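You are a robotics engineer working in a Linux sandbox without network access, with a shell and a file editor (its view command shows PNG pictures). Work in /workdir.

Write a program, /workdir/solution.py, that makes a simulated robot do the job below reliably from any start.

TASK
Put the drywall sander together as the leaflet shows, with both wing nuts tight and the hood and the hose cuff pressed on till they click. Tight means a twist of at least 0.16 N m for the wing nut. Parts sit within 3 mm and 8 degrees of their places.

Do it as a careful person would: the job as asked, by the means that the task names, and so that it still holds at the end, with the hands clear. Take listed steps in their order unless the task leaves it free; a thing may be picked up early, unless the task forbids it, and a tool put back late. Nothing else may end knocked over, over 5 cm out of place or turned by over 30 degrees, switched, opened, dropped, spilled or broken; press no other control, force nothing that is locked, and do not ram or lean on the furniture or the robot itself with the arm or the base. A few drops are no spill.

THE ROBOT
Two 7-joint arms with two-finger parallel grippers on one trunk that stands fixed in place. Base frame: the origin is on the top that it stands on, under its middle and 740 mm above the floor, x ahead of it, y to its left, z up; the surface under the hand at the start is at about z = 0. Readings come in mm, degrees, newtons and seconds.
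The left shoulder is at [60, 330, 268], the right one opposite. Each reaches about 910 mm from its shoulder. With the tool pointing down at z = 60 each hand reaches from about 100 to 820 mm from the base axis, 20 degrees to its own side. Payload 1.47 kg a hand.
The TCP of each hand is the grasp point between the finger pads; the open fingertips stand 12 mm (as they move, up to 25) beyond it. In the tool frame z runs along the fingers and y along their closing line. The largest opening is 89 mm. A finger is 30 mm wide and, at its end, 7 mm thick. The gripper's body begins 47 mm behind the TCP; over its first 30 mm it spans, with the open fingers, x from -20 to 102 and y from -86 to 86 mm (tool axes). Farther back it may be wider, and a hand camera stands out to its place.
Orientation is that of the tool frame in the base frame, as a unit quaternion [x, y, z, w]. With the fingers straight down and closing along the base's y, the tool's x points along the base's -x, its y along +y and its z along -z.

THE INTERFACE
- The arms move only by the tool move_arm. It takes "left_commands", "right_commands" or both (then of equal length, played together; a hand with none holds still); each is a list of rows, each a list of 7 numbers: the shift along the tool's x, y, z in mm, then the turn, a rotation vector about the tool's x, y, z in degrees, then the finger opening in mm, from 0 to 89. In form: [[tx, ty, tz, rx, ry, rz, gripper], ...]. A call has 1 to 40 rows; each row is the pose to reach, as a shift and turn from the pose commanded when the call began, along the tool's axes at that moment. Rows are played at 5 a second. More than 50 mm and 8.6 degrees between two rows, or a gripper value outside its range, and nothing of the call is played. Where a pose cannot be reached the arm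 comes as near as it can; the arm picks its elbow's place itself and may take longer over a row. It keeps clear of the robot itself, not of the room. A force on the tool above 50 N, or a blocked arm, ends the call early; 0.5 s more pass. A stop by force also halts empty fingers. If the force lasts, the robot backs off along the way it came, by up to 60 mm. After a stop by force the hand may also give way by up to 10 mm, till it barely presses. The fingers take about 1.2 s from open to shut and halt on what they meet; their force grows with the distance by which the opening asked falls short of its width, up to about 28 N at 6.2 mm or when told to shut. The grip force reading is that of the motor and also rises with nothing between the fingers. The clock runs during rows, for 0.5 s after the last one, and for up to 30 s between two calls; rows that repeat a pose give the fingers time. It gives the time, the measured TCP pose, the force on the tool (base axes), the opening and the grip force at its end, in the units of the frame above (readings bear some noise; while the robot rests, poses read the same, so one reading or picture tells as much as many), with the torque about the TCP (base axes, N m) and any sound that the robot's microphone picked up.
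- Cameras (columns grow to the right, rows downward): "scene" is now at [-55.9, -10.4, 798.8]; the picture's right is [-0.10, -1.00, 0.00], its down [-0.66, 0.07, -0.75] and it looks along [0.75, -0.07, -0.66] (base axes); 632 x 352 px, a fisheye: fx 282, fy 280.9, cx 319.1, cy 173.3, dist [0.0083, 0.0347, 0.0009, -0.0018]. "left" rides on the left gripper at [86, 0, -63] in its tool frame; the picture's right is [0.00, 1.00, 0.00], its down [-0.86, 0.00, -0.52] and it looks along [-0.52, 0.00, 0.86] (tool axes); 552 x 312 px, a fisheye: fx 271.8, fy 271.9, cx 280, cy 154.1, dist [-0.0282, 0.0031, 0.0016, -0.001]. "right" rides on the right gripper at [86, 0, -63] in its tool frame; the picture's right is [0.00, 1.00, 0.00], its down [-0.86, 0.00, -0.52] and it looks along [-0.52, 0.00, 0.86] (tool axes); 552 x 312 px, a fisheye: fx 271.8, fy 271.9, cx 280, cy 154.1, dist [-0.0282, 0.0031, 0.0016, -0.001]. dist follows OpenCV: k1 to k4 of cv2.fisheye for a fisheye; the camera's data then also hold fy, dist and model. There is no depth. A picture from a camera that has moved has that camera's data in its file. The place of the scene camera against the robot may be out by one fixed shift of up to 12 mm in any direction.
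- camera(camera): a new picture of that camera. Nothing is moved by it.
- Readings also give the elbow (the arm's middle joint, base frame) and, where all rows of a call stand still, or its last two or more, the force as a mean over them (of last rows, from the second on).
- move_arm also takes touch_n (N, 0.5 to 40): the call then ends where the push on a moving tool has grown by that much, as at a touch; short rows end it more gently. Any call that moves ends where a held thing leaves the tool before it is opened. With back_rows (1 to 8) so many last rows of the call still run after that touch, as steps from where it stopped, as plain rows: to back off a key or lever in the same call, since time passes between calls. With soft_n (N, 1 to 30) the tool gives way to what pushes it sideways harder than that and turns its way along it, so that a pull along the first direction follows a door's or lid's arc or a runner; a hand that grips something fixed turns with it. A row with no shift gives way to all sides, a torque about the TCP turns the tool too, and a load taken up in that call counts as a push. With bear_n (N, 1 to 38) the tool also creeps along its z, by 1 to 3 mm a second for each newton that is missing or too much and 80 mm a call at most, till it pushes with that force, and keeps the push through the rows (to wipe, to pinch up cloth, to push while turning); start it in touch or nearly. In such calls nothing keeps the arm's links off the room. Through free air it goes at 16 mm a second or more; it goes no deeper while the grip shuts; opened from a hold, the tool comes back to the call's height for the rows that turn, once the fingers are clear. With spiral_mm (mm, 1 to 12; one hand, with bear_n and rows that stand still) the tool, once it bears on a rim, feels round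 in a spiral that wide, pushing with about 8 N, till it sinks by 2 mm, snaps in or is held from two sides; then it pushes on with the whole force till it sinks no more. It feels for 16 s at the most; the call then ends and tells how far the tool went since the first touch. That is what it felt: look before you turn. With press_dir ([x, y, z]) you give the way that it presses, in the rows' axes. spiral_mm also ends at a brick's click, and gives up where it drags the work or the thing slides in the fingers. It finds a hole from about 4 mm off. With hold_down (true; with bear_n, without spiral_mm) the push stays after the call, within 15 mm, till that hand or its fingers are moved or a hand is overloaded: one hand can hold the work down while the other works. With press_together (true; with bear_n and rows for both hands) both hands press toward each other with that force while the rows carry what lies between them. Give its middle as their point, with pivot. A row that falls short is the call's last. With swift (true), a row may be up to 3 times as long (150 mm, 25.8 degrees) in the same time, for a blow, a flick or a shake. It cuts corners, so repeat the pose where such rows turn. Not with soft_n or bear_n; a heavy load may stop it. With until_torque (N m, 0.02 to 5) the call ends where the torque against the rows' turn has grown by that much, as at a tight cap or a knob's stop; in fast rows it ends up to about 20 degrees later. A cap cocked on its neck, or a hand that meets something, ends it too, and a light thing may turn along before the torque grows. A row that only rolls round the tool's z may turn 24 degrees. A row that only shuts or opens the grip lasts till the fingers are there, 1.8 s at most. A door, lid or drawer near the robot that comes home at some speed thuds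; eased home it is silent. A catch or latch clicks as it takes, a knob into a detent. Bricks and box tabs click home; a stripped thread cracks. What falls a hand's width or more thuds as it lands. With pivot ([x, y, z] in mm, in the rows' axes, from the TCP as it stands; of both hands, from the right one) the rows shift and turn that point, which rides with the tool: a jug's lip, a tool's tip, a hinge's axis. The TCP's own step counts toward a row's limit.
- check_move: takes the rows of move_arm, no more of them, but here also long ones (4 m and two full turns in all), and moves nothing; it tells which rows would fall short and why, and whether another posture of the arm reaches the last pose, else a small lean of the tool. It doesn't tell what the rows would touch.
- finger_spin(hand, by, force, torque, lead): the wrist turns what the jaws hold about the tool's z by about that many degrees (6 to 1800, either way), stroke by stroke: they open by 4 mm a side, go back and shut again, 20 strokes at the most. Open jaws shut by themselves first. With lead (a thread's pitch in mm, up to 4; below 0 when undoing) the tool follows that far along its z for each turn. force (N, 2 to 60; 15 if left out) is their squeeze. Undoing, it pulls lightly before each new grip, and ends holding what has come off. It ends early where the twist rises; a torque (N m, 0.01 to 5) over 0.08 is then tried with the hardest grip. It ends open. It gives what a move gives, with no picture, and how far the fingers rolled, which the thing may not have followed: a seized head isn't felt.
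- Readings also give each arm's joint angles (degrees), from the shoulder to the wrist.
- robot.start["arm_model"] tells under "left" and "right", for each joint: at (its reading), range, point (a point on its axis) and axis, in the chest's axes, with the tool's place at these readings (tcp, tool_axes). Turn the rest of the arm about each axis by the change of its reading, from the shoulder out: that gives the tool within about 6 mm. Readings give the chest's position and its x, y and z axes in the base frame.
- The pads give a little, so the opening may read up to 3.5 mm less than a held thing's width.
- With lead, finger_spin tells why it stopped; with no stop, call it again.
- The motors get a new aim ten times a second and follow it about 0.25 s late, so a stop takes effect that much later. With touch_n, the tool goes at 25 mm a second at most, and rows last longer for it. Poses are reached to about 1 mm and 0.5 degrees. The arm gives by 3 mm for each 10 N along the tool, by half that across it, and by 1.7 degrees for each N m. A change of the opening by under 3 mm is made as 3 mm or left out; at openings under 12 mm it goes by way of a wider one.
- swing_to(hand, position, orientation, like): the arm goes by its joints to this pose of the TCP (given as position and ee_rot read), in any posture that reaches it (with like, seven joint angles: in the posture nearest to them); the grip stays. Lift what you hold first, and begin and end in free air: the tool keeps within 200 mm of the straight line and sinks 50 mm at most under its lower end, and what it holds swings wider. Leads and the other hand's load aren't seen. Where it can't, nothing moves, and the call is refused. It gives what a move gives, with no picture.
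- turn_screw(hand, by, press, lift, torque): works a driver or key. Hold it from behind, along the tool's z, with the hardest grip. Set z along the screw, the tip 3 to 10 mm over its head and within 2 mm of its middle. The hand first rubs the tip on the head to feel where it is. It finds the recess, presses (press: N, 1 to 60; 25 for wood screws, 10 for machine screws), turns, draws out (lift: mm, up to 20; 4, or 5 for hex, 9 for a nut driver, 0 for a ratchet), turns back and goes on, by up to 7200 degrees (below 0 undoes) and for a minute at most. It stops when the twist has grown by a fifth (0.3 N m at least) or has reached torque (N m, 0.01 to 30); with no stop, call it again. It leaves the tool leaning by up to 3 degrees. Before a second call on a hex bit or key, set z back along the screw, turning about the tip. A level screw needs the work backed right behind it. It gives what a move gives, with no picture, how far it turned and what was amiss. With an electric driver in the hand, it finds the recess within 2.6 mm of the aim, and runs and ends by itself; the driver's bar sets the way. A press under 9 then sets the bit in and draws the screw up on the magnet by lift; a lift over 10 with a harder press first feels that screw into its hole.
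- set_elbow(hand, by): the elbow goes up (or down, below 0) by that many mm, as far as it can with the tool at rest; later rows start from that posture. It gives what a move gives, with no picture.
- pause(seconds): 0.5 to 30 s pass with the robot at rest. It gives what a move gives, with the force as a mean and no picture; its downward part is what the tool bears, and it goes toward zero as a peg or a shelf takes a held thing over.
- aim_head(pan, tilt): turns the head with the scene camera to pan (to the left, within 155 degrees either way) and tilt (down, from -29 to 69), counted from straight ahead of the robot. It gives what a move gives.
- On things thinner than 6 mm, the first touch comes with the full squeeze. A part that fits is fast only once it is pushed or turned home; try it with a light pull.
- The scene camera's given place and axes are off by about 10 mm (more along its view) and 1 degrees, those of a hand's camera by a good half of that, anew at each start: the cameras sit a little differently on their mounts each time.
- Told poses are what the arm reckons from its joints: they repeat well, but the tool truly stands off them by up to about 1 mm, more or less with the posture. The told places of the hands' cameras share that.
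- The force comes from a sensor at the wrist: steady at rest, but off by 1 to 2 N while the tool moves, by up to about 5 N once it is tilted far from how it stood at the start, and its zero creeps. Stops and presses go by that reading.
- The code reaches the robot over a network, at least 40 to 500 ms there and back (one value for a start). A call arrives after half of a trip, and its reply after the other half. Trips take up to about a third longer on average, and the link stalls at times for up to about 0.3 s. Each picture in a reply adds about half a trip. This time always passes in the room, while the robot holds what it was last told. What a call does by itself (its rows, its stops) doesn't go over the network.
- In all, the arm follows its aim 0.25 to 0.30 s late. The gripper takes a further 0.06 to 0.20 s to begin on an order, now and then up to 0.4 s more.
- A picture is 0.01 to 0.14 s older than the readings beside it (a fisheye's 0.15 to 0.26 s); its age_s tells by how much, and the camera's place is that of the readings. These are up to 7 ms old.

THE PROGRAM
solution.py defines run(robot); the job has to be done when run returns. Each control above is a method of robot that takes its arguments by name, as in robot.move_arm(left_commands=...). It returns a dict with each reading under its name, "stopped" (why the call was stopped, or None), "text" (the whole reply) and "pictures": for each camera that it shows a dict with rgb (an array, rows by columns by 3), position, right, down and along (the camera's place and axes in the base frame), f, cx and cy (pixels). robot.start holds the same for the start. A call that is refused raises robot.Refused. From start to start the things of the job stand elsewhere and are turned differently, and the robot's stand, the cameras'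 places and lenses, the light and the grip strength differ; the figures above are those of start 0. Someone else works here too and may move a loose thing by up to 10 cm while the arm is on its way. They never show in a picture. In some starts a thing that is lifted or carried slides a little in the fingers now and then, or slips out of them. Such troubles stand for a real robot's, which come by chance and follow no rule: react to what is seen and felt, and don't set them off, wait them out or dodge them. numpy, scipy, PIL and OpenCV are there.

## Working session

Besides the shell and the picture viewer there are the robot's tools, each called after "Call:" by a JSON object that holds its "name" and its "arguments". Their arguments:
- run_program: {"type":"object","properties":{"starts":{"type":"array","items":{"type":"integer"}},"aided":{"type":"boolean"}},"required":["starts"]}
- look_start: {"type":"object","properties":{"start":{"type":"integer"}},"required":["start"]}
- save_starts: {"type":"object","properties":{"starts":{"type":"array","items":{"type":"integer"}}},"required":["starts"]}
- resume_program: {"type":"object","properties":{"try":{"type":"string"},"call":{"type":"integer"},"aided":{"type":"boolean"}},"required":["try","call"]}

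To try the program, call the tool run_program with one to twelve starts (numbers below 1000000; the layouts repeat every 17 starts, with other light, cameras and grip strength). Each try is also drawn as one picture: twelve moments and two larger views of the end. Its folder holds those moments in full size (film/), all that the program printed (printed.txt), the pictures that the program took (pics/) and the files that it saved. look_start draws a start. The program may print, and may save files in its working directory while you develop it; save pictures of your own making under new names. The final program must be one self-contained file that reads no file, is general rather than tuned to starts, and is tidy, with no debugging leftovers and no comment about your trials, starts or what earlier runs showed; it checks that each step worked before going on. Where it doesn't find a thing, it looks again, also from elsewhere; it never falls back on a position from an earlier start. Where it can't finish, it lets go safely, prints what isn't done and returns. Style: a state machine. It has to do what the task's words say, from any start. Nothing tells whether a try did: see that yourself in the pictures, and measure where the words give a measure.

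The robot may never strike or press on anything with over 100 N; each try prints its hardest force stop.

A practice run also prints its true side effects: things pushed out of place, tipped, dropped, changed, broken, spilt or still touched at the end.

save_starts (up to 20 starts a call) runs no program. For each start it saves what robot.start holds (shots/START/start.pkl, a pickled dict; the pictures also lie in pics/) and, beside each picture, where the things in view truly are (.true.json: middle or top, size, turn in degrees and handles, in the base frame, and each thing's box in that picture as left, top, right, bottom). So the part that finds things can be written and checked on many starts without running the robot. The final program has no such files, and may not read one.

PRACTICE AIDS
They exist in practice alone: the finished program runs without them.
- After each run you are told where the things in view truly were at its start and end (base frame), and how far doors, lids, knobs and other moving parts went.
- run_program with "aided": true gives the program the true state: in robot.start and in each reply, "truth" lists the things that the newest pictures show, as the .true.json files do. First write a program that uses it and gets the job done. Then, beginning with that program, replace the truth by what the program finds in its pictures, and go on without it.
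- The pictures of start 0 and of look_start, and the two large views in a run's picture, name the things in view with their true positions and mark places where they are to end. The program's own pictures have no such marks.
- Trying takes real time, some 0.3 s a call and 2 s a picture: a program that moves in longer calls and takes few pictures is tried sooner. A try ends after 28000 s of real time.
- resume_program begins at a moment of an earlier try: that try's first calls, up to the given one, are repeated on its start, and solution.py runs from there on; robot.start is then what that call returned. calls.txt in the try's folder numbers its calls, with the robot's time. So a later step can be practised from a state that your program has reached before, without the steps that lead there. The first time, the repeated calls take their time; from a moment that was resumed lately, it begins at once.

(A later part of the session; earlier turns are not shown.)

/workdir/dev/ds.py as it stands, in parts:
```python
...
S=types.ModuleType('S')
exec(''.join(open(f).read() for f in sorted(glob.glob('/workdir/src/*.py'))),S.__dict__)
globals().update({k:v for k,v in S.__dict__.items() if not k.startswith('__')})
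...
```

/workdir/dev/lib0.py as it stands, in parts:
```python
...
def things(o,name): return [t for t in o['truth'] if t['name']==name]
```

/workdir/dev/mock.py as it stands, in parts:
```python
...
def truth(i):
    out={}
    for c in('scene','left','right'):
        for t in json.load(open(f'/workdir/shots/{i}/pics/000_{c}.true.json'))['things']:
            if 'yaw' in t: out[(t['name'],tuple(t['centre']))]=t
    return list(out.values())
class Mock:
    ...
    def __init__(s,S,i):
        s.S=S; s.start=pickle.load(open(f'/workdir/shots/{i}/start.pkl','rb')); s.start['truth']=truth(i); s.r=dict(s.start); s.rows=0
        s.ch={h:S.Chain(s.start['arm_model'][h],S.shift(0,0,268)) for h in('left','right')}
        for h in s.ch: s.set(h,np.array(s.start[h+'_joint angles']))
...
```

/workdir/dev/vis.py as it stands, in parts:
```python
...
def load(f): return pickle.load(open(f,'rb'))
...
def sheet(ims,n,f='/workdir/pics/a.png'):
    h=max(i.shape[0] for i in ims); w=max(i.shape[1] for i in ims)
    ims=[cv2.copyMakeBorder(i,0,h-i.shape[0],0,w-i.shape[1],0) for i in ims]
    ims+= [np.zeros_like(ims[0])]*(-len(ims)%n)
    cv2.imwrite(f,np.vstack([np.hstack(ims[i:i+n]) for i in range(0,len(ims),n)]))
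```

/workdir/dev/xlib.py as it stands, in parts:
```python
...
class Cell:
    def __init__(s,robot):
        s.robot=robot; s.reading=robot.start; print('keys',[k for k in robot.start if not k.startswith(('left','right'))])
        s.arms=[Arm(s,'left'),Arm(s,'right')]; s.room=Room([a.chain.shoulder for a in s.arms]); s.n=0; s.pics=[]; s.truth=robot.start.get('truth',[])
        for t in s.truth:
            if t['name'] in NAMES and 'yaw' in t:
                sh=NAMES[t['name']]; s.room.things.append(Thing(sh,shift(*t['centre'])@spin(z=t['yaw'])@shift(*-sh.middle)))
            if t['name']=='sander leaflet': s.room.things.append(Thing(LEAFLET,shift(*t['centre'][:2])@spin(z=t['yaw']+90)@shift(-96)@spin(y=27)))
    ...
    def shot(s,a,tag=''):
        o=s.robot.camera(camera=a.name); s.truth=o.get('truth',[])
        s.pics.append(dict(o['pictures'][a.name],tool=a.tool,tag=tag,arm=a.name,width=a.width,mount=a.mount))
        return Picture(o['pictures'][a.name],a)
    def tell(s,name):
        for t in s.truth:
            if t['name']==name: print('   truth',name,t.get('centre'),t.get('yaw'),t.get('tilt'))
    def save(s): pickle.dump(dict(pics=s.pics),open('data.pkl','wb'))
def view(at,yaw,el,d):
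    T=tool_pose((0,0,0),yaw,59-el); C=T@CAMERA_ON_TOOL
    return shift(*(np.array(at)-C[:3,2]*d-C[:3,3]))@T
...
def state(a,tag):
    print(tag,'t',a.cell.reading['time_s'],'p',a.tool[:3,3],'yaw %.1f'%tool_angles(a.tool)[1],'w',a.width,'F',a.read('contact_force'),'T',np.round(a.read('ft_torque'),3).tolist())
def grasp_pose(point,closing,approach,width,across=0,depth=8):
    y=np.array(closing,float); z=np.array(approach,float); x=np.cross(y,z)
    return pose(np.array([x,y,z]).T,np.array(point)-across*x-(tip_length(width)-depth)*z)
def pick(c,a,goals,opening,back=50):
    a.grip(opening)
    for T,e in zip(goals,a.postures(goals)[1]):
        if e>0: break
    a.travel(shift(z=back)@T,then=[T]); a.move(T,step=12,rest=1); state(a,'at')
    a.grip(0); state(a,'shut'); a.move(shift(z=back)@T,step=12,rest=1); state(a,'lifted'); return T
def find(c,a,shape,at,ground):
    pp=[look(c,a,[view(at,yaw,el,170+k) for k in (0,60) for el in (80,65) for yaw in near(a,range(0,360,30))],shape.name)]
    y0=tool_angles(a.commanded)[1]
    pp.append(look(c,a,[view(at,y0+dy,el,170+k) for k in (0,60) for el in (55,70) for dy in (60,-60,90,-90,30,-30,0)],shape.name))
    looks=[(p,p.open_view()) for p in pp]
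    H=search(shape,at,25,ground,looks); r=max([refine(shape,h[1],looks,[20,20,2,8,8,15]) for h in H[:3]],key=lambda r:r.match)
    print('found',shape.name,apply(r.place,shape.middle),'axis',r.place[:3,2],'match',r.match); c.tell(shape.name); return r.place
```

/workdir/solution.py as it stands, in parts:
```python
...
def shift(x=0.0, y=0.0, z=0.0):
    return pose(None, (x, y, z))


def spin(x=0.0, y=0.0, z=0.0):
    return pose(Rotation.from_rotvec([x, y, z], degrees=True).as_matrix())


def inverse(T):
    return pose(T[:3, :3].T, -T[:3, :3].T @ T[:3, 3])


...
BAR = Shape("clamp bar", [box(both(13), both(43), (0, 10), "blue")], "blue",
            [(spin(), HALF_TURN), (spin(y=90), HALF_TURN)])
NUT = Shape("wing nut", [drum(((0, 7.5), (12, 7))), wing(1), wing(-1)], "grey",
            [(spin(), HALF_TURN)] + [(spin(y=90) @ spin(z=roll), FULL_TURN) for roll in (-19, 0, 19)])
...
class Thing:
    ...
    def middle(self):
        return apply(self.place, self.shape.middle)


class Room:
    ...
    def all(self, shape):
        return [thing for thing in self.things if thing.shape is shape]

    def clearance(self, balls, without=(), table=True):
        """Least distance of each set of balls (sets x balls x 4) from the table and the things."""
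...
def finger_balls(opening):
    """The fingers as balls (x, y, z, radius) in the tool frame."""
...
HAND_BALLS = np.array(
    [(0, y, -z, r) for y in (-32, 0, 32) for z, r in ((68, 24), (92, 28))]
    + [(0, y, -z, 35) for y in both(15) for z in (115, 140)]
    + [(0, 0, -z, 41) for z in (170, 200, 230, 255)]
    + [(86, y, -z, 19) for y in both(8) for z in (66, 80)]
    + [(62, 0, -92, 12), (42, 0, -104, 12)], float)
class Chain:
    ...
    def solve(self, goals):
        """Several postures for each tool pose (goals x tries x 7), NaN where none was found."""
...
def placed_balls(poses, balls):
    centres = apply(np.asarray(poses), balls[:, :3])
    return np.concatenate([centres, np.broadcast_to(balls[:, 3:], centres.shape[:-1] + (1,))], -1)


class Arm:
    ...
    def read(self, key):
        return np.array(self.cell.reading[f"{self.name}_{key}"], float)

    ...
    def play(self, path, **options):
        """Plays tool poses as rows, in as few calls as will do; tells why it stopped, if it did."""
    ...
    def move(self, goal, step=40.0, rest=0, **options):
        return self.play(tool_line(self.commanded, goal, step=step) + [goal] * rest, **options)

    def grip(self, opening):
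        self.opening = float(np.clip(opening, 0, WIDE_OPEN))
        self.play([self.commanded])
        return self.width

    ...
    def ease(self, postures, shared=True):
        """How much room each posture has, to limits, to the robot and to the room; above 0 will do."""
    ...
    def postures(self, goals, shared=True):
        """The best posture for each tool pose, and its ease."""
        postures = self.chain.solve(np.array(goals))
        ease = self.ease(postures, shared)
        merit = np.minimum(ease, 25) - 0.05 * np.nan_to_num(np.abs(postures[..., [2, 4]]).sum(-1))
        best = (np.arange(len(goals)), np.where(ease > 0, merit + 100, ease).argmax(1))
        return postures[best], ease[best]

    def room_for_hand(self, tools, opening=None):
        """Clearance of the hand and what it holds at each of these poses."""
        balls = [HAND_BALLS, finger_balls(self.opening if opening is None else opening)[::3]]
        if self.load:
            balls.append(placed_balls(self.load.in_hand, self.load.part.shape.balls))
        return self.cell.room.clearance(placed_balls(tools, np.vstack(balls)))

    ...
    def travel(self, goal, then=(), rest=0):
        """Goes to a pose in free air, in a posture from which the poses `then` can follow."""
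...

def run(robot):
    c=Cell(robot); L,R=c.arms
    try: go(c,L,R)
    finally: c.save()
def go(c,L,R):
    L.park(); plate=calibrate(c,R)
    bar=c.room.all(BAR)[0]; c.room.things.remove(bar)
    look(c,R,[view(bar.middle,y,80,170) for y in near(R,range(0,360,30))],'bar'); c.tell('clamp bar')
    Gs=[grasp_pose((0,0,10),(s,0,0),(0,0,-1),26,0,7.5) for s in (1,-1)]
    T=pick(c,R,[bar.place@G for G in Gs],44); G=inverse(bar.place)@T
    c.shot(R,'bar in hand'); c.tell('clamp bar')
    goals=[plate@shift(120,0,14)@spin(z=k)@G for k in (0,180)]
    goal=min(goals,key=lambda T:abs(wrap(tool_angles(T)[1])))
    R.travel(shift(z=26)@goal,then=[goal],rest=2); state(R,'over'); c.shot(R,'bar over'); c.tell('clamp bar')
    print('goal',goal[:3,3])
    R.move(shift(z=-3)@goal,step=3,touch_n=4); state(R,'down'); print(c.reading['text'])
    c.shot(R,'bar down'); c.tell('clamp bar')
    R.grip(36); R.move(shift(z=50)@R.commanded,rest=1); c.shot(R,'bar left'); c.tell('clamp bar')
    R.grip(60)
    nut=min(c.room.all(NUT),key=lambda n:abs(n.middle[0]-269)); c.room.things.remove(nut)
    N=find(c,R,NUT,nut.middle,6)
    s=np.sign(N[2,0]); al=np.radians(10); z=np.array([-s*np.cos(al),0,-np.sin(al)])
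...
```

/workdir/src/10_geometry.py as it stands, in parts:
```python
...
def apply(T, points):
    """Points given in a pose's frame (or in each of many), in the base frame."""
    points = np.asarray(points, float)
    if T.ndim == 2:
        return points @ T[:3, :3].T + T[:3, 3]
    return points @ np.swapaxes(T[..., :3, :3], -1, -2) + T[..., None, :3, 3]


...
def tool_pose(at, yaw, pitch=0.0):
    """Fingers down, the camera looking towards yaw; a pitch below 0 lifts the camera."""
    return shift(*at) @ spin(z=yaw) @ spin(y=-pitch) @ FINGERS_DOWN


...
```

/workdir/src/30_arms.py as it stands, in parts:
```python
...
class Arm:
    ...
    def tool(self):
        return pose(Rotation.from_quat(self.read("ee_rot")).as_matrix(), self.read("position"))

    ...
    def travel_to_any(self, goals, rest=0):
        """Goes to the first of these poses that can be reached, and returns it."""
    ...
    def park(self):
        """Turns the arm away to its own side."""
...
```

```bash
cd /workdir; head -c 4500 runs/010_start0/printed.txt; cat runs/010_start0/calls.txt | cut -c1-110 | sed -n 15,48p; cat > dev/show.py <<'EOF'
import sys,pickle,glob,numpy as np,cv2
sys.path.insert(0,'/workdir/dev')
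from vis import sheet
d=pickle.load(open(glob.glob(f'/workdir/runs/{sys.argv[1]}*/data.pkl')[0],'rb'))['pics']
idx=eval(sys.argv[2]) if len(sys.argv)>2 else range(len(d))
ims=[]
for i in idx:
    p=d[i]; im=p['rgb'][...,::-1].copy()
    if len(sys.argv)>3: im=cv2.resize(im[130:312,170:390],None,fx=2,fy=2,interpolation=cv2.INTER_CUBIC)
    cv2.putText(im,f"{i} {p['tag']}",(60,16),0,.5,(0,255,255),1); ims.append(im)
sheet(ims,3)
print(len(d))
EOF
python3 dev/show.py 010 'range(7,14)'
```

```text
keys ['stopped', 'text', 'time_s', 'chest position', 'chest axes', 'head pan, tilt', 'truth', 'pictures', 'arm_model']
right mount [ 3.77  0.73 -9.45] [-0.03 -0.5   0.04] rms 0.25574955742821237 plate [396.23 150.53   0.  ] -69.52209188213392
   truth clamp bar [405.0, -115.0, 11.0] -90.0 0
   truth clamp bar [414.0, -167.0, 11.0] 72.0 0
at t 37.0 p [ 405.  -115.    33.3] yaw -180.0 w 43.9 F [ 0.2 -0.2  0.2] T [0.04, 0.04, -0.01]
shut t 38.5 p [ 405.  -115.1   33.4] yaw -180.0 w 25.9 F [-0.1 -0.2  0.3] T [0.04, -0.01, -0.01]
lifted t 40.4 p [ 404.8 -115.    83.6] yaw 179.9 w 25.9 F [ 0.1  0.  -0.1] T [0.01, 0.02, 0.01]
   truth clamp bar [405.0, -115.0, 61.0] -90.0 0
   truth clamp bar [414.0, -167.0, 11.0] 71.0 0
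over t 47.6 p [437.9  38.7  67.8] yaw 20.4 w 25.9 F [ 0.2 -0.2  0. ] T [0.04, 0.02, -0.01]
   truth clamp bar [438.0, 39.0, 45.0] 110.0 0
   truth clamp bar [414.0, -167.0, 11.0] 71.0 0
goal [438.21  38.12  41.35]
    move_arm 49.6 stopped in row 5 (right hand): the force on the tool changed by as much as was asked; the commanded pose now lies on the row's line, as far along as the tool got {}
down t 49.6 p [437.7  38.5  61.4] yaw 20.3 w 25.9 F [-0.2 -0.6  0.8] T [0.04, 0.01, 0.01]
time_s: 49.6
left_position: [330.6, 699.0, 319.8]
left_ee_rot: [0.0, 1.0, 0.0, 0.0]
left_contact_force: [-0.5, 0.2, -0.2]
left_ft_torque: [-0.04, -0.07, 0.0]
left_grip_width: 88.8
left_grasp_force: 0.0
left_joint angles: [-62.7, -4.3, 8.5, 106.6, 0.6, 77.7, 125.7]
left_elbow: [81.0, 353.0, 563.9]
right_position: [437.7, 38.5, 61.4]
right_ee_rot: [-0.176, 0.984, -0.002, -0.001]
right_contact_force: [-0.2, -0.6, 0.8]
right_ft_torque: [0.04, 0.01, 0.01]
right_grip_width: 25.9
right_grasp_force: 27.8
right_joint angles: [36.3, 24.4, 8.5, 114.4, -5.4, 41.8, -152.2]
right_elbow: [191.1, -223.9, 513.0]
right joints allow a turn about the tool's z of: [360.0, -60.0]
chest position: [0.1, -0.1, 268.2]
chest axes: [[1.0, 0.0, 0.0], [0.0, 1.0, 0.0], [0.0, 0.0, 1.0]]
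head pan, tilt: [-5.7, 41.2]
stopped in row 5 (right hand): the force on the tool changed by as much as was asked; the commanded pose now lies on the row's line, as far along as the tool got
   truth clamp bar [437.0, 38.0, 39.0] 110.0 0
   truth clamp bar [414.0, -167.0, 11.0] 71.0 0
   truth clamp bar [435.0, 44.0, 27.0] 109.0 90
   truth clamp bar [414.0, -167.0, 11.0] 71.0 0
found wing nut [ 268.53 -167.24   14.56] axis [-1.   -0.08  0.02] match 0.8203592814371258
   truth wing nut [214.0, -248.0, 8.0] 53.0 90
   truth wing nut [269.0, -168.0, 13.0] 95.0 90
clear 0.6513591599107542
at t 83.7 p [ 254.8 -161.7   33.6] yaw 6.3 w 55.7 F [-0.7  1.2  3.7] T [0.13, 0.08, 0.01]
shut t 85.4 p [ 257.1 -159.    40.9] yaw 6.0 w 0.0 F [-0.7 -1.4 23. ] T [-0.07, -0.28, -0.01]
    move_arm 86.6 stopped in row 4 (right hand): the held thing left the tool; the commanded pose is now the measured one {}
lifted t 86.6 p [ 253.2 -165.7   64.6] yaw 6.4 w 0.0 F [ 0.5 -0.4  0.1] T [0.07, 0.06, 0.01]
   truth wing nut [214.0, -248.0, 8.0] 53.0 90
   truth wing nut [273.0, -171.0, 13.0] -85.0 90
[  -45.    15.     2. -1000.    -2.     9.     9.    17.    27.    27.    28.    28.    -8.   -56. -1000. -1000. -1000. -1000.    15.    17.    13.    11.     4.   -38.] [-38.   2.   1.  -2.  -2. -32.  -8.  -6.  -6.   1.  -1.  -2. -32. -75. -53. -19. -12. -12.   0.   6.   6.   6.   6. -16.]
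   truth wing nut [214.0, -248.0, 8.0] 53.0 90
   truth wing nut [273.0, -171.0, 13.0] -85.0 90
    move_arm 99.7 stopped in row 2 (right hand): the force on the tool changed by as much as was asked; the commanded pose now lies on the row's line, as far along as the tool got {}
set down t 99.7 p [322.1  -4.4  37.3] yaw 120.3 w 0.0 F [ 0.  -1.1  0.6] T [0.08, -0.1, 0.11]
goal [320.63  -3.77  24.9 ]
   truth wing nut [214.0, -248.0, 8.0] 53.0 90
   truth wing nut [273.0, -171.0, 13.0] -85.0 90
found wing nut [305.  -45.   10.5] axis [0. 0. 1.] match 0.0
   truth wing nut [214.0, -248.0, 8.0] 53.0 90
   truth wing nut [273.0, -171.0, 13.0] -85.0 90
at t 116.7 p [304.6 -44.8  37.9] yaw -40.1 w 24.0 F [ 0.  -0.3  0.6] T [0.04, 0.02, 0.0]
shut t 117.9 p [304.7 -44.9  38. ] yaw -40.1 w 0.0 F [ 0.  -0.2  0.6] T [0.04, 0.01, 0.0]
lifted t 119.8 p [305.2 -44.5  88. ] yaw -40.1 w 0.0 F [ 0.  -0.1  0.1] T [0.02, 0.01, 0.01]
   truth wing nut [214.0, -248.0, 8.0] 53.0 90
   truth wing nut [273.0, -171.0, 13.0] -85.0 90
nut in tool [[ 0.    1.    0.   -0.09]
 [ 1.   -0.   -0.   -0.12]
 [-0.    0.   -1.   37.99]
 [ 0.    0.    0.    1.  15 27.3 s move_arm
16 27.5 s camera
17 29.0 s move_arm
18 33.9 s move_arm
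19 35.0 s move_arm
20 35.2 s check_move
21 37.0 s move_arm
22 38.5 s move_arm
23 40.4 s move_arm
24 40.6 s camera
25 45.8 s move_arm
26 47.6 s move_arm
27 47.8 s check_move
28 47.9 s camera
29 49.6 s move_arm
30 49.7 s camera
31 51.1 s move_arm
32 52.4 s move_arm
33 52.5 s camera
34 54.1 s move_arm
35 56.3 s move_arm
36 59.4 s swing_to
37 61.3 s move_arm
38 61.5 s camera
39 63.5 s move_arm
40 69.7 s swing_to
41 71.6 s move_arm
42 71.7 s camera
43 73.3 s move_arm
44 78.2 s move_arm
45 81.7 s move_arm
46 81.9 s check_move
47 83.7 s move_arm
48 85.4 s move_arm
19
```

View /workdir/pics/a.png

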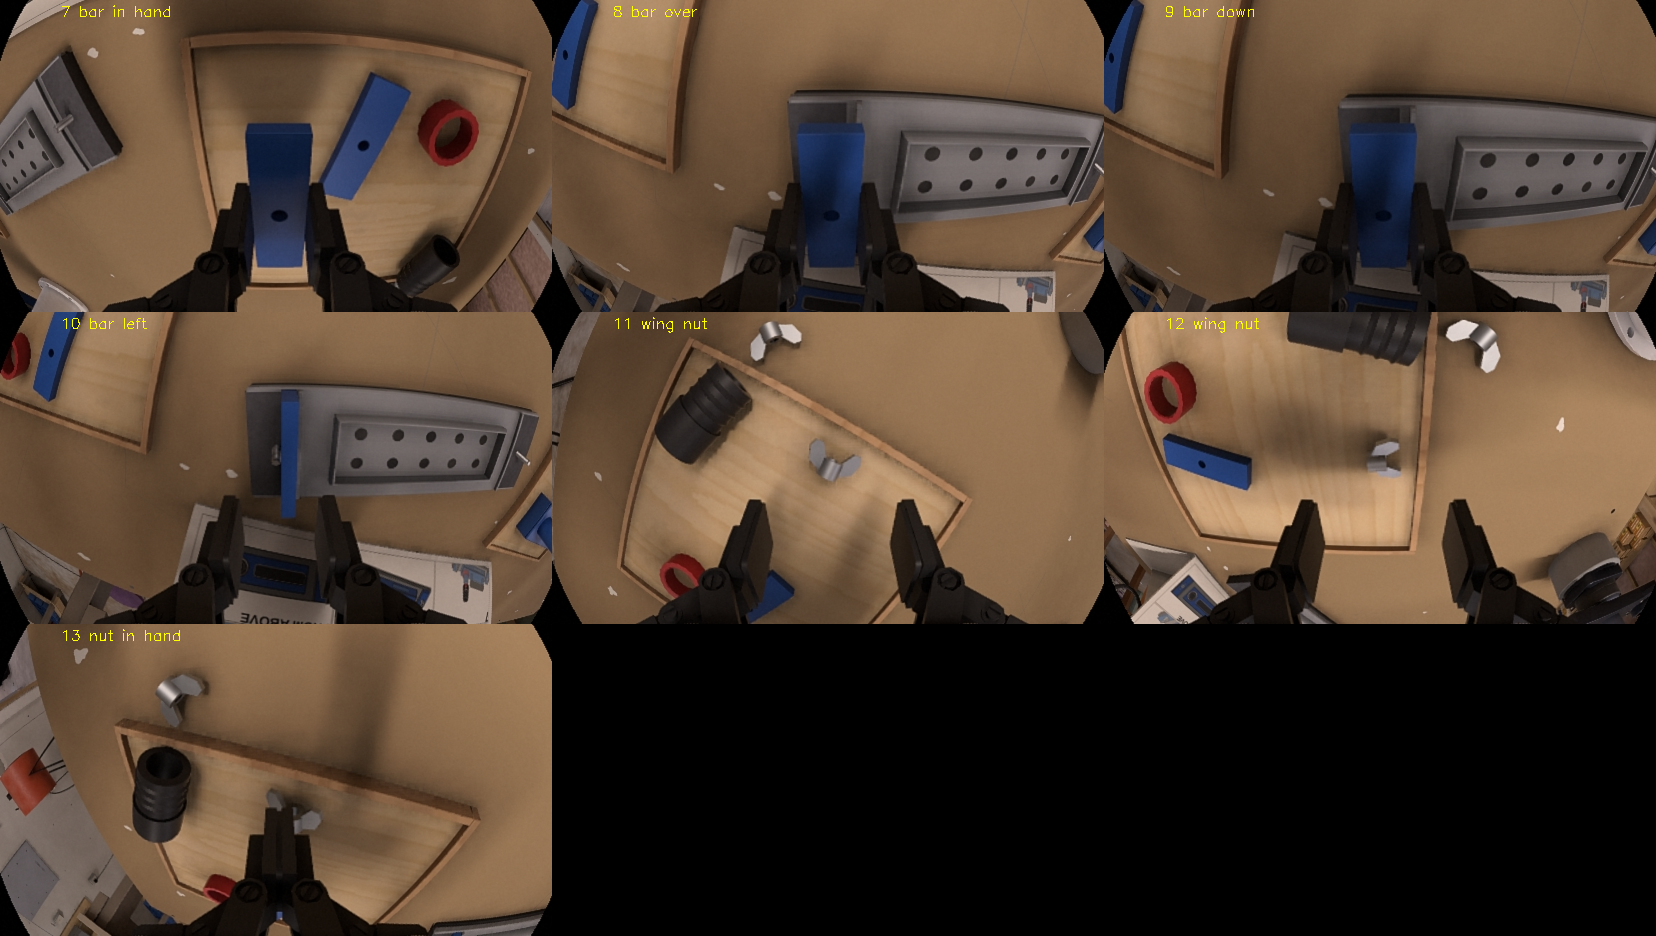

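```bash
cd /workdir; cat > dev/build.py <<'EOF'
import sys,glob,pickle,json
sys.path.insert(0,'/workdir/dev')
from mock import truth
src=''.join(open(f).read() for f in sorted(glob.glob('/workdir/src/*.py')))
i=int(sys.argv[2]); st=pickle.load(open(f'/workdir/shots/{i}/start.pkl','rb'))
import numpy as np
hdr='\nMODEL='+json.dumps(st['arm_model'],default=lambda a:np.asarray(a).tolist())+'\nTRUTH='+repr([{k:t[k] for k in('name','centre','yaw','tilt')} for t in truth(i)])+'\n'
open('/workdir/solution.py','w').write(src+hdr+open('/workdir/dev/xlib.py').read()+open(sys.argv[1]).read())
print(st['arm_model']['right']['range'])
EOF
python3 - <<'EOF'
s=open('/workdir/dev/xlib.py').read()
s=s.replace("s.reading=robot.start; print('keys',[k for k in robot.start if not k.startswith(('left','right'))])","s.reading=dict({'arm_model':MODEL},**robot.start)")
s=s.replace("s.truth=robot.start.get('truth',[])","s.truth=TRUTH")
s+='''
def run(robot):
    c=Cell(robot); L,R=c.arms
    try: go(c,L,R)
    finally: c.save()
def last(c): print('   >>',c.reading['text'].split('head pan, tilt')[1].split('\\n',1)[-1])
def drop(c,shape,x):
    t=min(c.room.all(shape),key=lambda n:abs(n.middle[0]-x)); c.room.things.remove(t); return t
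def tilted(c,a,N,point,closing,width,opening,depth,across,alphas):
    out=[]
    for al in np.radians(alphas):
        up=N[2,:3]; y=np.array(closing,float); r=np.cross(y,[0,0,1]); r*=np.sign(r@up)
        z=-r*np.cos(al)-np.array([0,0,np.sin(al)])
        G=grasp_pose(point,y,z,width,0,depth)
        if G[2,0]<0: G=G@spin(z=180)
        G=G@shift(across)
        room=min(c.room.clearance(placed_balls([N@G],np.vstack([finger_balls(w),HAND_BALLS])))[0] for w in (width,opening))
        print('alpha',np.degrees(al),'room',room); out.append(G)
    return out
'''
open('/workdir/dev/xlib.py','w').write(s)
EOF
cat > dev/x2.py <<'EOF'
def go(c,L,R):
    R.mount=shift(3.77,0.73,-9.45)@spin(-0.03,-0.5,0.04); R.calibrated=True; R.opening=0
    state(R,'start'); drop(c,BAR,405)
    R.play([R.commanded]*2,bear_n=10,spiral_mm=4); state(R,'spiral'); last(c)
    c.shot(R,'bar down'); c.tell('clamp bar')
    R.play([R.commanded]*5,bear_n=10); state(R,'bear'); last(c)
    R.grip(36); R.move(shift(z=50)@R.commanded,rest=1); c.shot(R,'bar left'); c.tell('clamp bar')
    R.grip(60)
    nut=drop(c,NUT,214)
    N=find(c,R,NUT,nut.middle,0)
    G=tilted(c,R,N,(0,0,15),(0,1,0),38,50,4,6,[0,5,10])[1]
    pick(c,R,[N@G],50); c.shot(R,'nut in hand'); c.tell('wing nut')
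    spots=[shift(330,-10,0.5)@spin(z=y)@G for y in range(0,360,15)]
    print(np.round(R.postures(spots)[1]),np.round(R.room_for_hand(spots)))
    ok=[T for T,e,r in zip(spots,R.postures(spots)[1],R.room_for_hand(spots)) if e>8 and r>-1]
    goal=ok[len(ok)//2]
    R.travel(shift(z=60)@goal,then=[goal],rest=1); c.shot(R,'nut turned'); c.tell('wing nut')
    R.move(shift(z=8)@goal,step=15); R.move(shift(z=-4)@goal,step=2,touch_n=2); state(R,'set down'); print('goal',goal[:3,3])
    R.grip(56); c.shot(R,'nut set'); c.tell('wing nut'); R.move(shift(z=80)@R.commanded)
    N=find(c,R,NUT,(330,-10,10),0)
    pick(c,R,[N@grasp_pose((0,0,21),(s,0,0),(0,0,-1),3,0,7.5) for s in (1,-1)],24); c.shot(R,'nut in hand'); c.tell('wing nut')
    print('nut in tool',(inverse(shift(z=-50)@R.commanded)@N))
EOF
python3 dev/build.py dev/x2.py 0
```

```text
[[-175.0, 175.0], [-116.0, 118.0], [-175.0, 175.0], [-3.0, 181.0], [-175.0, 175.0], [-95.0, 178.0], [-175.0, 175.0]]
```

Call:
{"name": "resume_program", "arguments": {"try": "010_start0", "call": 30, "aided": true}}

```text
start 0: the program crashed; ended at 50 s after 0 calls; force stops 0; side effects: sdr clamp0 is still touched; picture: runs/011_start0/film.png
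truly, at the start (base frame, mm): sander plate middle [397.0, 150.0, 17.0], turned -70.0 degrees; clamp bar middle [405.0, -115.0, 11.0], turned -90.0 degrees; dust grid middle [301.0, 474.0, 17.0], turned -92.0 degrees; clamp bar middle [414.0, -167.0, 11.0], turned 72.0 degrees; suction ring middle [424.0, -230.0, 15.0], turned 178.0 degrees; wing nut middle [214.0, -248.0, 8.0], turned 53.0 degrees; sander hood middle [406.0, 471.0, 46.0], turned -92.0 degrees; wing nut middle [269.0, -168.0, 13.0], turned 95.0 degrees; hose cuff middle [281.0, -261.0, 26.0], turned 77.0 degrees; sander hood board middle [361.0, 472.0, 6.0], turned -92.0 degrees; sander parts board middle [360.0, -185.0, 6.0], turned -90.0 degrees; sander leaflet middle [608.0, 202.0, 133.0], turned -88.0 degrees
truly, at the end (base frame, mm): sander plate middle [397.0, 150.0, 17.0], turned -70.0 degrees; clamp bar middle [437.0, 38.0, 39.0], turned 110.0 degrees; dust grid middle [301.0, 474.0, 17.0], turned -92.0 degrees; clamp bar middle [414.0, -167.0, 11.0], turned 71.0 degrees; suction ring middle [424.0, -230.0, 15.0], turned 178.0 degrees; wing nut middle [214.0, -248.0, 8.0], turned 53.0 degrees; sander hood middle [406.0, 471.0, 46.0], turned -92.0 degrees; wing nut middle [269.0, -168.0, 13.0], turned 95.0 degrees; hose cuff middle [281.0, -261.0, 26.0], turned 77.0 degrees; sander leaflet middle [608.0, 202.0, 133.0], turned -88.0 degrees; sander parts board middle [360.0, -185.0, 6.0], turned -90.0 degrees; orange crew t-shirt middle [192.0, 843.0, 44.0], its own corners (two of the hem, then the upper outer ends) [[98.0, 835.0, 3.0], [202.0, 862.0, 2.0], [111.0, 714.0, 12.0], [123.0, 902.0, 1.0]], the middle of its top edge [302.0, 811.0, 4.0], 12% lying open; sander hood board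 middle [361.0, 472.0, 6.0], turned -92.0 degrees
e_as_main
  File "<frozen runpy>", line 88, in _run_code
          ~~~~~~~~~~~~~~^^^^^^^^^^^^^^^
  File "<frozen runpy>", line 294, in run_path
  File "<frozen runpy>", line 98, in _run_module_code
  File "<frozen runpy>", line 88, in _run_code
  File "solution.py", line 900, in <module>
    MODEL={"left": {"at": [-50.04, -26.51, 31.55, 125.42, 13.82, 77.98, 155.86], "range": [[-175.0, 175.0], [-116.0, 118.0], [-175.0, 175.0], [-3.0, 181.0], [-175.0, 175.0], [-95.0, 178.0], [-175.0, 175.0]], "point": [[60.0, 330.0, 0.0], [60.0, 330.0, 0.0], [-24.0, 229.8, 262.2], [22.8, 242.8, 282.2], [350.2, 369.6, 284.3], [350.2, 369.6, 284.3], [419.5, 400.7, 187.3]], "axis": [[0.0, 0.0, -1.0], [-0.7665, 0.6422, 0.0], [0.2867, 0.3421, -0.8949], [-0.3524, 0.9062, 0.2335], [-0.8921, -0.4007, 0.2086], [-0.4098, 0.9122, 0.0], [0.0003, 0.0002, 1.0]], "slides": [false, false, false, false, false, false, false], "tcp": [419.5, 400.7, 37.5], "tool_axes": [[-1.0, -0.0008, 0.0003], [-0.0008, 1.0, -0.0002], [-0.0003, -0.0002, -1.0]]}, "right": {"at": [36.73, -7.77, 4.27, 114.92, 0.58, 72.81, -139.15], "range": [[-175.0, 175.0], [-116.0, 118.0], [-175.0, 175.0], [-3.0, 181.0], [-175.0, 175.0], [-95.0, 178.0], [-175.0, 175.0]], "point": [[60.0, -330.0, 0.0], [60.0, -330.0, 0.0], [28.3, -353.7, 290.3], [67.5, -319.5, 297.4], [332.1, -90.2, 270.4], [332.1, -90.2, 270.4], [389.7, -40.6, 173.4]], "axis": [[0.0, 0.0, 1.0], [-0.598, 0.8015, 0.0], [-0.1083, -0.0808, 0.9908], [-0.6555, 0.7552, -0.0101], [0.7235, 0.6241, -0.2951], [-0.6532, 0.7571, -0.0004], [0.0006, -0.0001, -1.0]], "slides": [false, false, false, false, false, false, false], "tcp": [389.8, -40.6, 23.6], "tool_axes": [[-1.0, 0.0012, -0.0006], [0.0012, 1.0, -0.0001], [0.0006, -0.0001, -1.0]]}}
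                                                                                                                                                                                                                                                                                                                                                                                                                                                                                                                                                                                     ^^^^^
NameError: name 'false' is not defined. Did you mean: 'False'?
```

```bash
cd /workdir; sed -i "s/hdr='\\\\nMODEL='+/hdr='\\\\nfalse=False\\\\nMODEL='+/" dev/build.py; python3 dev/build.py dev/x2.py 0 && python3 -c "import solution"
```

```text
[[-175.0, 175.0], [-116.0, 118.0], [-175.0, 175.0], [-3.0, 181.0], [-175.0, 175.0], [-95.0, 178.0], [-175.0, 175.0]]
```

Call:
{"name": "resume_program", "arguments": {"try": "010_start0", "call": 30, "aided": true}}

```text
start 0: the program crashed; ended at 74 s after 14 calls; force stops 0; side effects: none; picture: runs/012_start0/film.png
truly, at the start (base frame, mm): sander plate middle [397.0, 150.0, 17.0], turned -70.0 degrees; clamp bar middle [405.0, -115.0, 11.0], turned -90.0 degrees; dust grid middle [301.0, 474.0, 17.0], turned -92.0 degrees; clamp bar middle [414.0, -167.0, 11.0], turned 72.0 degrees; suction ring middle [424.0, -230.0, 15.0], turned 178.0 degrees; wing nut middle [214.0, -248.0, 8.0], turned 53.0 degrees; sander hood middle [406.0, 471.0, 46.0], turned -92.0 degrees; wing nut middle [269.0, -168.0, 13.0], turned 95.0 degrees; hose cuff middle [281.0, -261.0, 26.0], turned 77.0 degrees; sander hood board middle [361.0,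 472.0, 6.0], turned -92.0 degrees; sander parts board middle [360.0, -185.0, 6.0], turned -90.0 degrees; sander leaflet middle [608.0, 202.0, 133.0], turned -88.0 degrees
truly, at the end (base frame, mm): sander plate middle [396.0, 148.0, 17.0], turned -70.0 degrees; clamp bar middle [437.0, 35.0, 19.0], turned 110.0 degrees; dust grid middle [301.0, 474.0, 17.0], turned -92.0 degrees; clamp bar middle [414.0, -167.0, 11.0], turned 71.0 degrees; suction ring middle [424.0, -230.0, 15.0], turned 178.0 degrees; wing nut middle [214.0, -248.0, 8.0], turned 53.0 degrees; sander hood middle [406.0, 471.0, 46.0], turned -92.0 degrees; wing nut middle [269.0, -168.0, 13.0], turned 95.0 degrees; hose cuff middle [281.0, -261.0, 26.0], turned 77.0 degrees; sander parts board middle [360.0, -185.0, 6.0], turned -90.0 degrees; orange crew t-shirt middle [192.0, 843.0, 44.0], its own corners (two of the hem, then the upper outer ends) [[98.0, 835.0, 3.0], [202.0, 862.0, 2.0], [111.0, 714.0, 12.0], [123.0, 902.0, 1.0]], the middle of its top edge [302.0, 811.0, 4.0], 12% lying open; sander hood board middle [361.0, 472.0, 6.0], turned -92.0 degrees
start t 49.7 p [437.9  38.6  61.2] yaw 20.3 w 25.9 F [-0.2 -0.5  0.7] T [0.03, 0.01, 0.01]
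    move_arm 56.0 stopped in row 2 (right hand): it sank and bears again, or is held from two sides; the commanded pose is now the measured one {}
spiral t 56.0 p [437.6  35.   43. ] yaw 20.4 w 25.9 F [-0.9 -0.3  1.3] T [0.1, 0.0, 0.01]
   >> stopped in row 2 (right hand): it sank and bears again, or is held from two sides; the commanded pose is now the measured one
   truth clamp bar [437.0, 35.0, 21.0] 110.0 1
   truth clamp bar [414.0, -167.0, 11.0] 71.0 0
bear t 57.9 p [437.9  35.1  42.8] yaw 20.5 w 25.9 F [-4.4 -4.5 10.6] T [0.12, 0.15, 0.04]
   >> : [-5.7, 41.2]
   truth clamp bar [437.0, 35.0, 19.0] 110.0 0
   truth clamp bar [414.0, -167.0, 11.0] 71.0 0
found wing nut [ 213.78 -247.21    7.44] axis [0.6  0.8  0.02] match 0.48044692737430167
   truth wing nut [214.0, -248.0, 8.0] 53.0 90
   truth wing nut [269.0, -168.0, 13.0] 95.0 90
alpha 0.0 room -4.371303255502175
alpha 5.0 room -7.1801151382342665
alpha 10.0 room -9.096788503482282
Traceback (most recent call last):
  File "solution.py", line 968, in run
    try: go(c,L,R)
         ~~^^^^^^^
  File "solution.py", line 995, in go
    pick(c,R,[N@G],50); c.shot(R,'nut in hand'); c.tell('wing nut')
    ~~~~^^^^^^^^^^^^^^
  File "solution.py", line 956, in pick
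    a.travel(shift(z=back)@T,then=[T]); a.move(T,step=12,rest=1); state(a,'at')
    ~~~~~~~~^^^^^^^^^^^^^^^^^^^^^^^^^^
  File "solution.py", line 804, in travel
    self.swing(goal, onward, needed, rest)
    ~~~~~~~~~~^^^^^^^^^^^^^^^^^^^^^^^^^^^^
  File "solution.py", line 861, in swing
    raise Setback(f"no clear way for the {self.name} arm")
<run_path>.Setback: no clear way for the right arm
```

```bash
cd /workdir; ls runs/010_start0 runs/010_start0/film; sed -n 48,62p runs/010_start0/calls.txt
```

```text
runs/010_start0:
calls.txt
data.pkl
film
film.png
pics
printed.txt
solution.py

runs/010_start0/film:
00_0s.png
01_12s.png
02_18s.png
03_34s.png
04_46s.png
05_51s.png
06_61s.png
07_70s.png
08_84s.png
09_99s.png
10_105s.png
11_120s.png
48 85.4 s move_arm
49 86.6 s move_arm
50 86.7 s camera
51 92.9 s move_arm
52 96.8 s move_arm
53 96.9 s check_move
54 97.0 s camera
55 98.6 s move_arm
56 99.7 s move_arm
57 101.4 s move_arm
58 101.5 s camera
59 102.7 s move_arm
60 105.2 s move_arm
61 105.4 s camera
62 108.2 s move_arm
```

View /workdir/runs/010_start0/film.png

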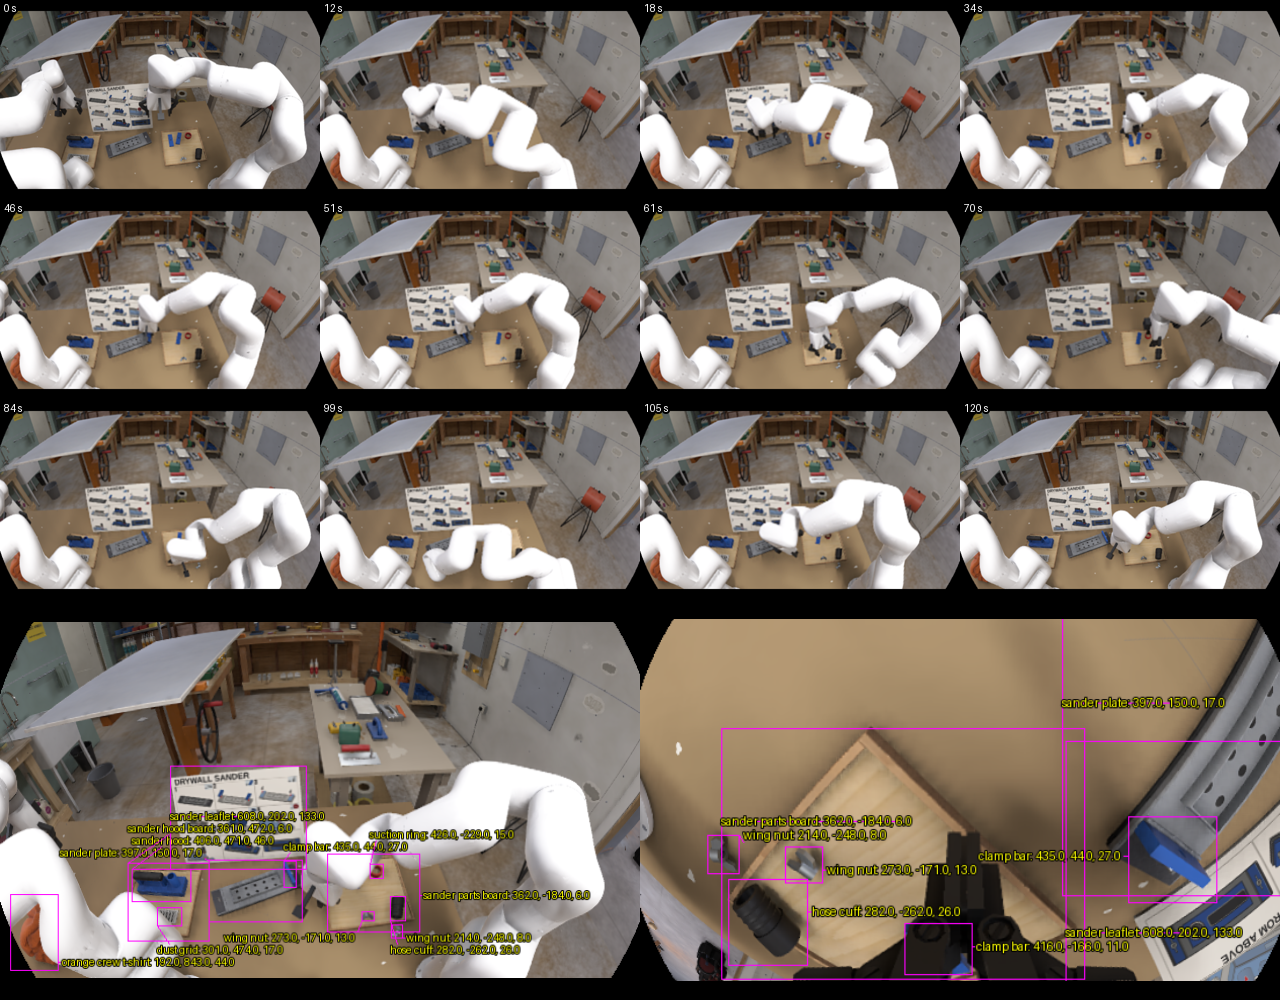

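```bash
cd /workdir; cat > dev/x3.py <<'EOF'
def go(c,L,R):
    L.park(); R.grip(38)
    for pitch in (-60,-70,-75,-80,-85,-90,25,35,45):
        yaw=90 if pitch<0 else -90
        G=tool_pose((185,170,0),yaw,pitch)
        low=-R.room_for_hand([G])[0]
        balls=apply(G,HAND_BALLS[:,:3])[:,2]-HAND_BALLS[:,3]; k=balls.argmin()
        try: R.travel(shift(z=low+35)@G,rest=3)
        except Setback as e: print(pitch,e); continue
        F0,T0=R.read('contact_force'),R.read('ft_torque')
        R.move(shift(z=low-15)@G,step=2.5,touch_n=5); z=R.tool[2,3]
        R.play([shift(z=-2.5)@R.commanded]*4)
        F,T=R.read('contact_force')-F0,R.read('ft_torque')-T0
        print('pitch',pitch,'model',round(low,1),HAND_BALLS[k],'stop',z,'F',F,'lever y',np.round(1000*T[0]/max(F[2],.1)),'x',np.round(-1000*T[1]/max(F[2],.1)),'J',R.joints)
        if pitch==-80:
            L.travel_to_any([view((185,20,70),y,el,330) for y in (-150,-135,-120) for el in (35,45)],rest=1); c.shot(L,'side'); L.park()
        R.move(shift(z=60)@R.commanded)
EOF
python3 dev/build.py dev/x3.py 0
```

```text
[[-175.0, 175.0], [-116.0, 118.0], [-175.0, 175.0], [-3.0, 181.0], [-175.0, 175.0], [-95.0, 178.0], [-175.0, 175.0]]
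```

Call:
{"name": "run_program", "arguments": {"starts": [0], "aided": true}}

```text
start 0: the program ran to its end; ended at 9 s after 3 calls; force stops 0; side effects: none; picture: runs/013_start0/film.png
truly, at the start (base frame, mm): sander plate middle [397.0, 150.0, 17.0], turned -70.0 degrees; clamp bar middle [405.0, -115.0, 11.0], turned -90.0 degrees; dust grid middle [301.0, 474.0, 17.0], turned -92.0 degrees; clamp bar middle [414.0, -167.0, 11.0], turned 72.0 degrees; suction ring middle [424.0, -230.0, 15.0], turned 178.0 degrees; wing nut middle [214.0, -248.0, 8.0], turned 53.0 degrees; sander hood middle [406.0, 471.0, 46.0], turned -92.0 degrees; wing nut middle [269.0, -168.0, 13.0], turned 95.0 degrees; hose cuff middle [281.0, -261.0, 26.0], turned 77.0 degrees; sander hood board middle [361.0, 472.0, 6.0], turned -92.0 degrees; sander parts board middle [360.0, -185.0, 6.0], turned -90.0 degrees; sander leaflet middle [608.0, 202.0, 133.0], turned -88.0 degrees
truly, at the end (base frame, mm): sander plate middle [397.0, 150.0, 17.0], turned -70.0 degrees; clamp bar middle [405.0, -115.0, 11.0], turned -90.0 degrees; dust grid middle [301.0, 474.0, 17.0], turned -92.0 degrees; clamp bar middle [414.0, -167.0, 11.0], turned 72.0 degrees; suction ring middle [424.0, -230.0, 15.0], turned 178.0 degrees; wing nut middle [214.0, -248.0, 8.0], turned 53.0 degrees; sander hood middle [406.0, 471.0, 46.0], turned -92.0 degrees; wing nut middle [269.0, -168.0, 13.0], turned 95.0 degrees; hose cuff middle [281.0, -261.0, 26.0], turned 77.0 degrees; orange crew t-shirt middle [192.0, 843.0, 44.0], its own corners (two of the hem, then the upper outer ends) [[98.0, 835.0, 3.0], [202.0, 862.0, 2.0], [111.0, 714.0, 12.0], [123.0, 902.0,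 1.0]], the middle of its top edge [302.0, 811.0, 4.0], 12% lying open; sander parts board middle [360.0, -185.0, 6.0], turned -90.0 degrees; sander hood board middle [361.0, 472.0, 6.0], turned -92.0 degrees; sander leaflet middle [608.0, 202.0, 133.0], turned -88.0 degrees
-60 no clear way for the right arm
-70 no clear way for the right arm
-75 no clear way for the right arm
-80 no clear way for the right arm
-85 no clear way for the right arm
-90 no clear way for the right arm
25 the right arm did not arrive: it fell short
35 no clear way for the right arm
45 no clear way for the right arm
```

```bash
cd /workdir; cat runs/013_start0/calls.txt; cat > dev/t1.py <<'EOF'
import sys; sys.path.insert(0,'/workdir'); sys.path.insert(0,'/workdir/dev')
import solution as S
from solution import *
from mock import Mock
m=Mock(S,0); c=Cell(m); L,R=c.arms
L.park(); R.grip(38); print(R.joints,R.tool[:3,3])
for pitch in (-60,-80,25):
    for xy in ((185,170),(200,250),(230,60)):
        yaw=90 if pitch<0 else -90
        G=tool_pose((*xy,0),yaw,pitch)
        low=-R.room_for_hand([G])[0]
        T=shift(z=low+35)@G
        Q=R.chain.solve(T[None])[0]
        print(pitch,xy,low,R.ease(Q)); print(np.round(Q[np.argmax(R.ease(Q))]))
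EOF
python3 dev/t1.py
```

```text
1 3.0 s move_arm
2 4.7 s move_arm
3 9.2 s move_arm
[  36.7   -7.8    4.3  114.9    0.6   72.8 -139.1] [389.85 -40.46 291.99]
-60 (185, 170) 24.665990218962065 [-1000. -1000. -1000. -1000. -1000. -1000. -1000.]
[nan nan nan nan nan nan nan]
-60 (200, 250) 24.665990218962065 [-1000. -1000. -1000. -1000. -1000. -1000. -1000.]
[nan nan nan nan nan nan nan]
-60 (230, 60) 24.665990218962065 [    3.64    -3.56   -59.71     5.41     2.7    -64.89 -1000.  ]
[ 77.  54.  -4.  73. -12. 110. 166.]
-80 (185, 170) 18.795676161531045 [-1000. -1000. -1000. -1000. -1000. -1000. -1000.]
[nan nan nan nan nan nan nan]
-80 (200, 250) 18.795676161531045 [-1000. -1000. -1000. -1000. -1000. -1000. -1000.]
[nan nan nan nan nan nan nan]
-80 (230, 60) 18.795676161531045 [   -3.39    -6.74   -15.3     -3.43    -3.52   -19.23 -1000.  ]
[ 78.  82.  -3.  35. -19. 140. 160.]
25 (185, 170) 27.83720222892773 [    1.77     1.77   -99.37     1.77     1.77  -104.71 -1000.  ]
[ 45.  50.  46.  85. -35.  86.   9.]
25 (200, 250) 27.83720222892773 [  -11.31     4.21   -45.7    -13.24    -9.72   -46.99 -1000.  ]
[ 62.  67.  41.  48. -38. 100.   2.]
25 (230, 60) 27.83720222892773 [   63.06    57.38   -42.34    63.06    63.05   -62.24 -1000.  ]
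[ 70.  23.   1. 114.  -9.  67. -14.]
```

```bash
cd /workdir; sed -i 's/yaw=90 if pitch<0 else -90/yaw=-90 if pitch<0 else 90/; s/(185,170,0)/(215,140,0)/; s/view((185,20,70)/view((215,20,70)/' dev/x3.py; python3 dev/build.py dev/x3.py 0; sed -i 's/yaw=90 if pitch<0 else -90/yaw=-90 if pitch<0 else 90/;s/((185,170),(200,250),(230,60))/((215,140),)/' dev/t1.py; python3 dev/t1.py
```

```text
[[-175.0, 175.0], [-116.0, 118.0], [-175.0, 175.0], [-3.0, 181.0], [-175.0, 175.0], [-95.0, 178.0], [-175.0, 175.0]]
[  36.7   -7.8    4.3  114.9    0.6   72.8 -139.1] [389.85 -40.46 291.99]
-60 (215, 140) 24.665990218962065 [-1000.      24.17 -1000.       3.5  -1000.      24.56 -1000.  ]
[  5.  57.  54. 152. -11. -50. -53.]
-80 (215, 140) 18.795676161531045 [    2.47     0.21 -1000.      -6.68 -1000.     -11.1      5.33]
[ 166.  -96. -127.  149.  -33.  -49.  -82.]
25 (215, 140) 27.83720222892773 [   17.91    14.14     5.75    17.21    -8.03    14.88 -1000.  ]
[ 62.  14.  13. 139.  47.   4. 118.]
```

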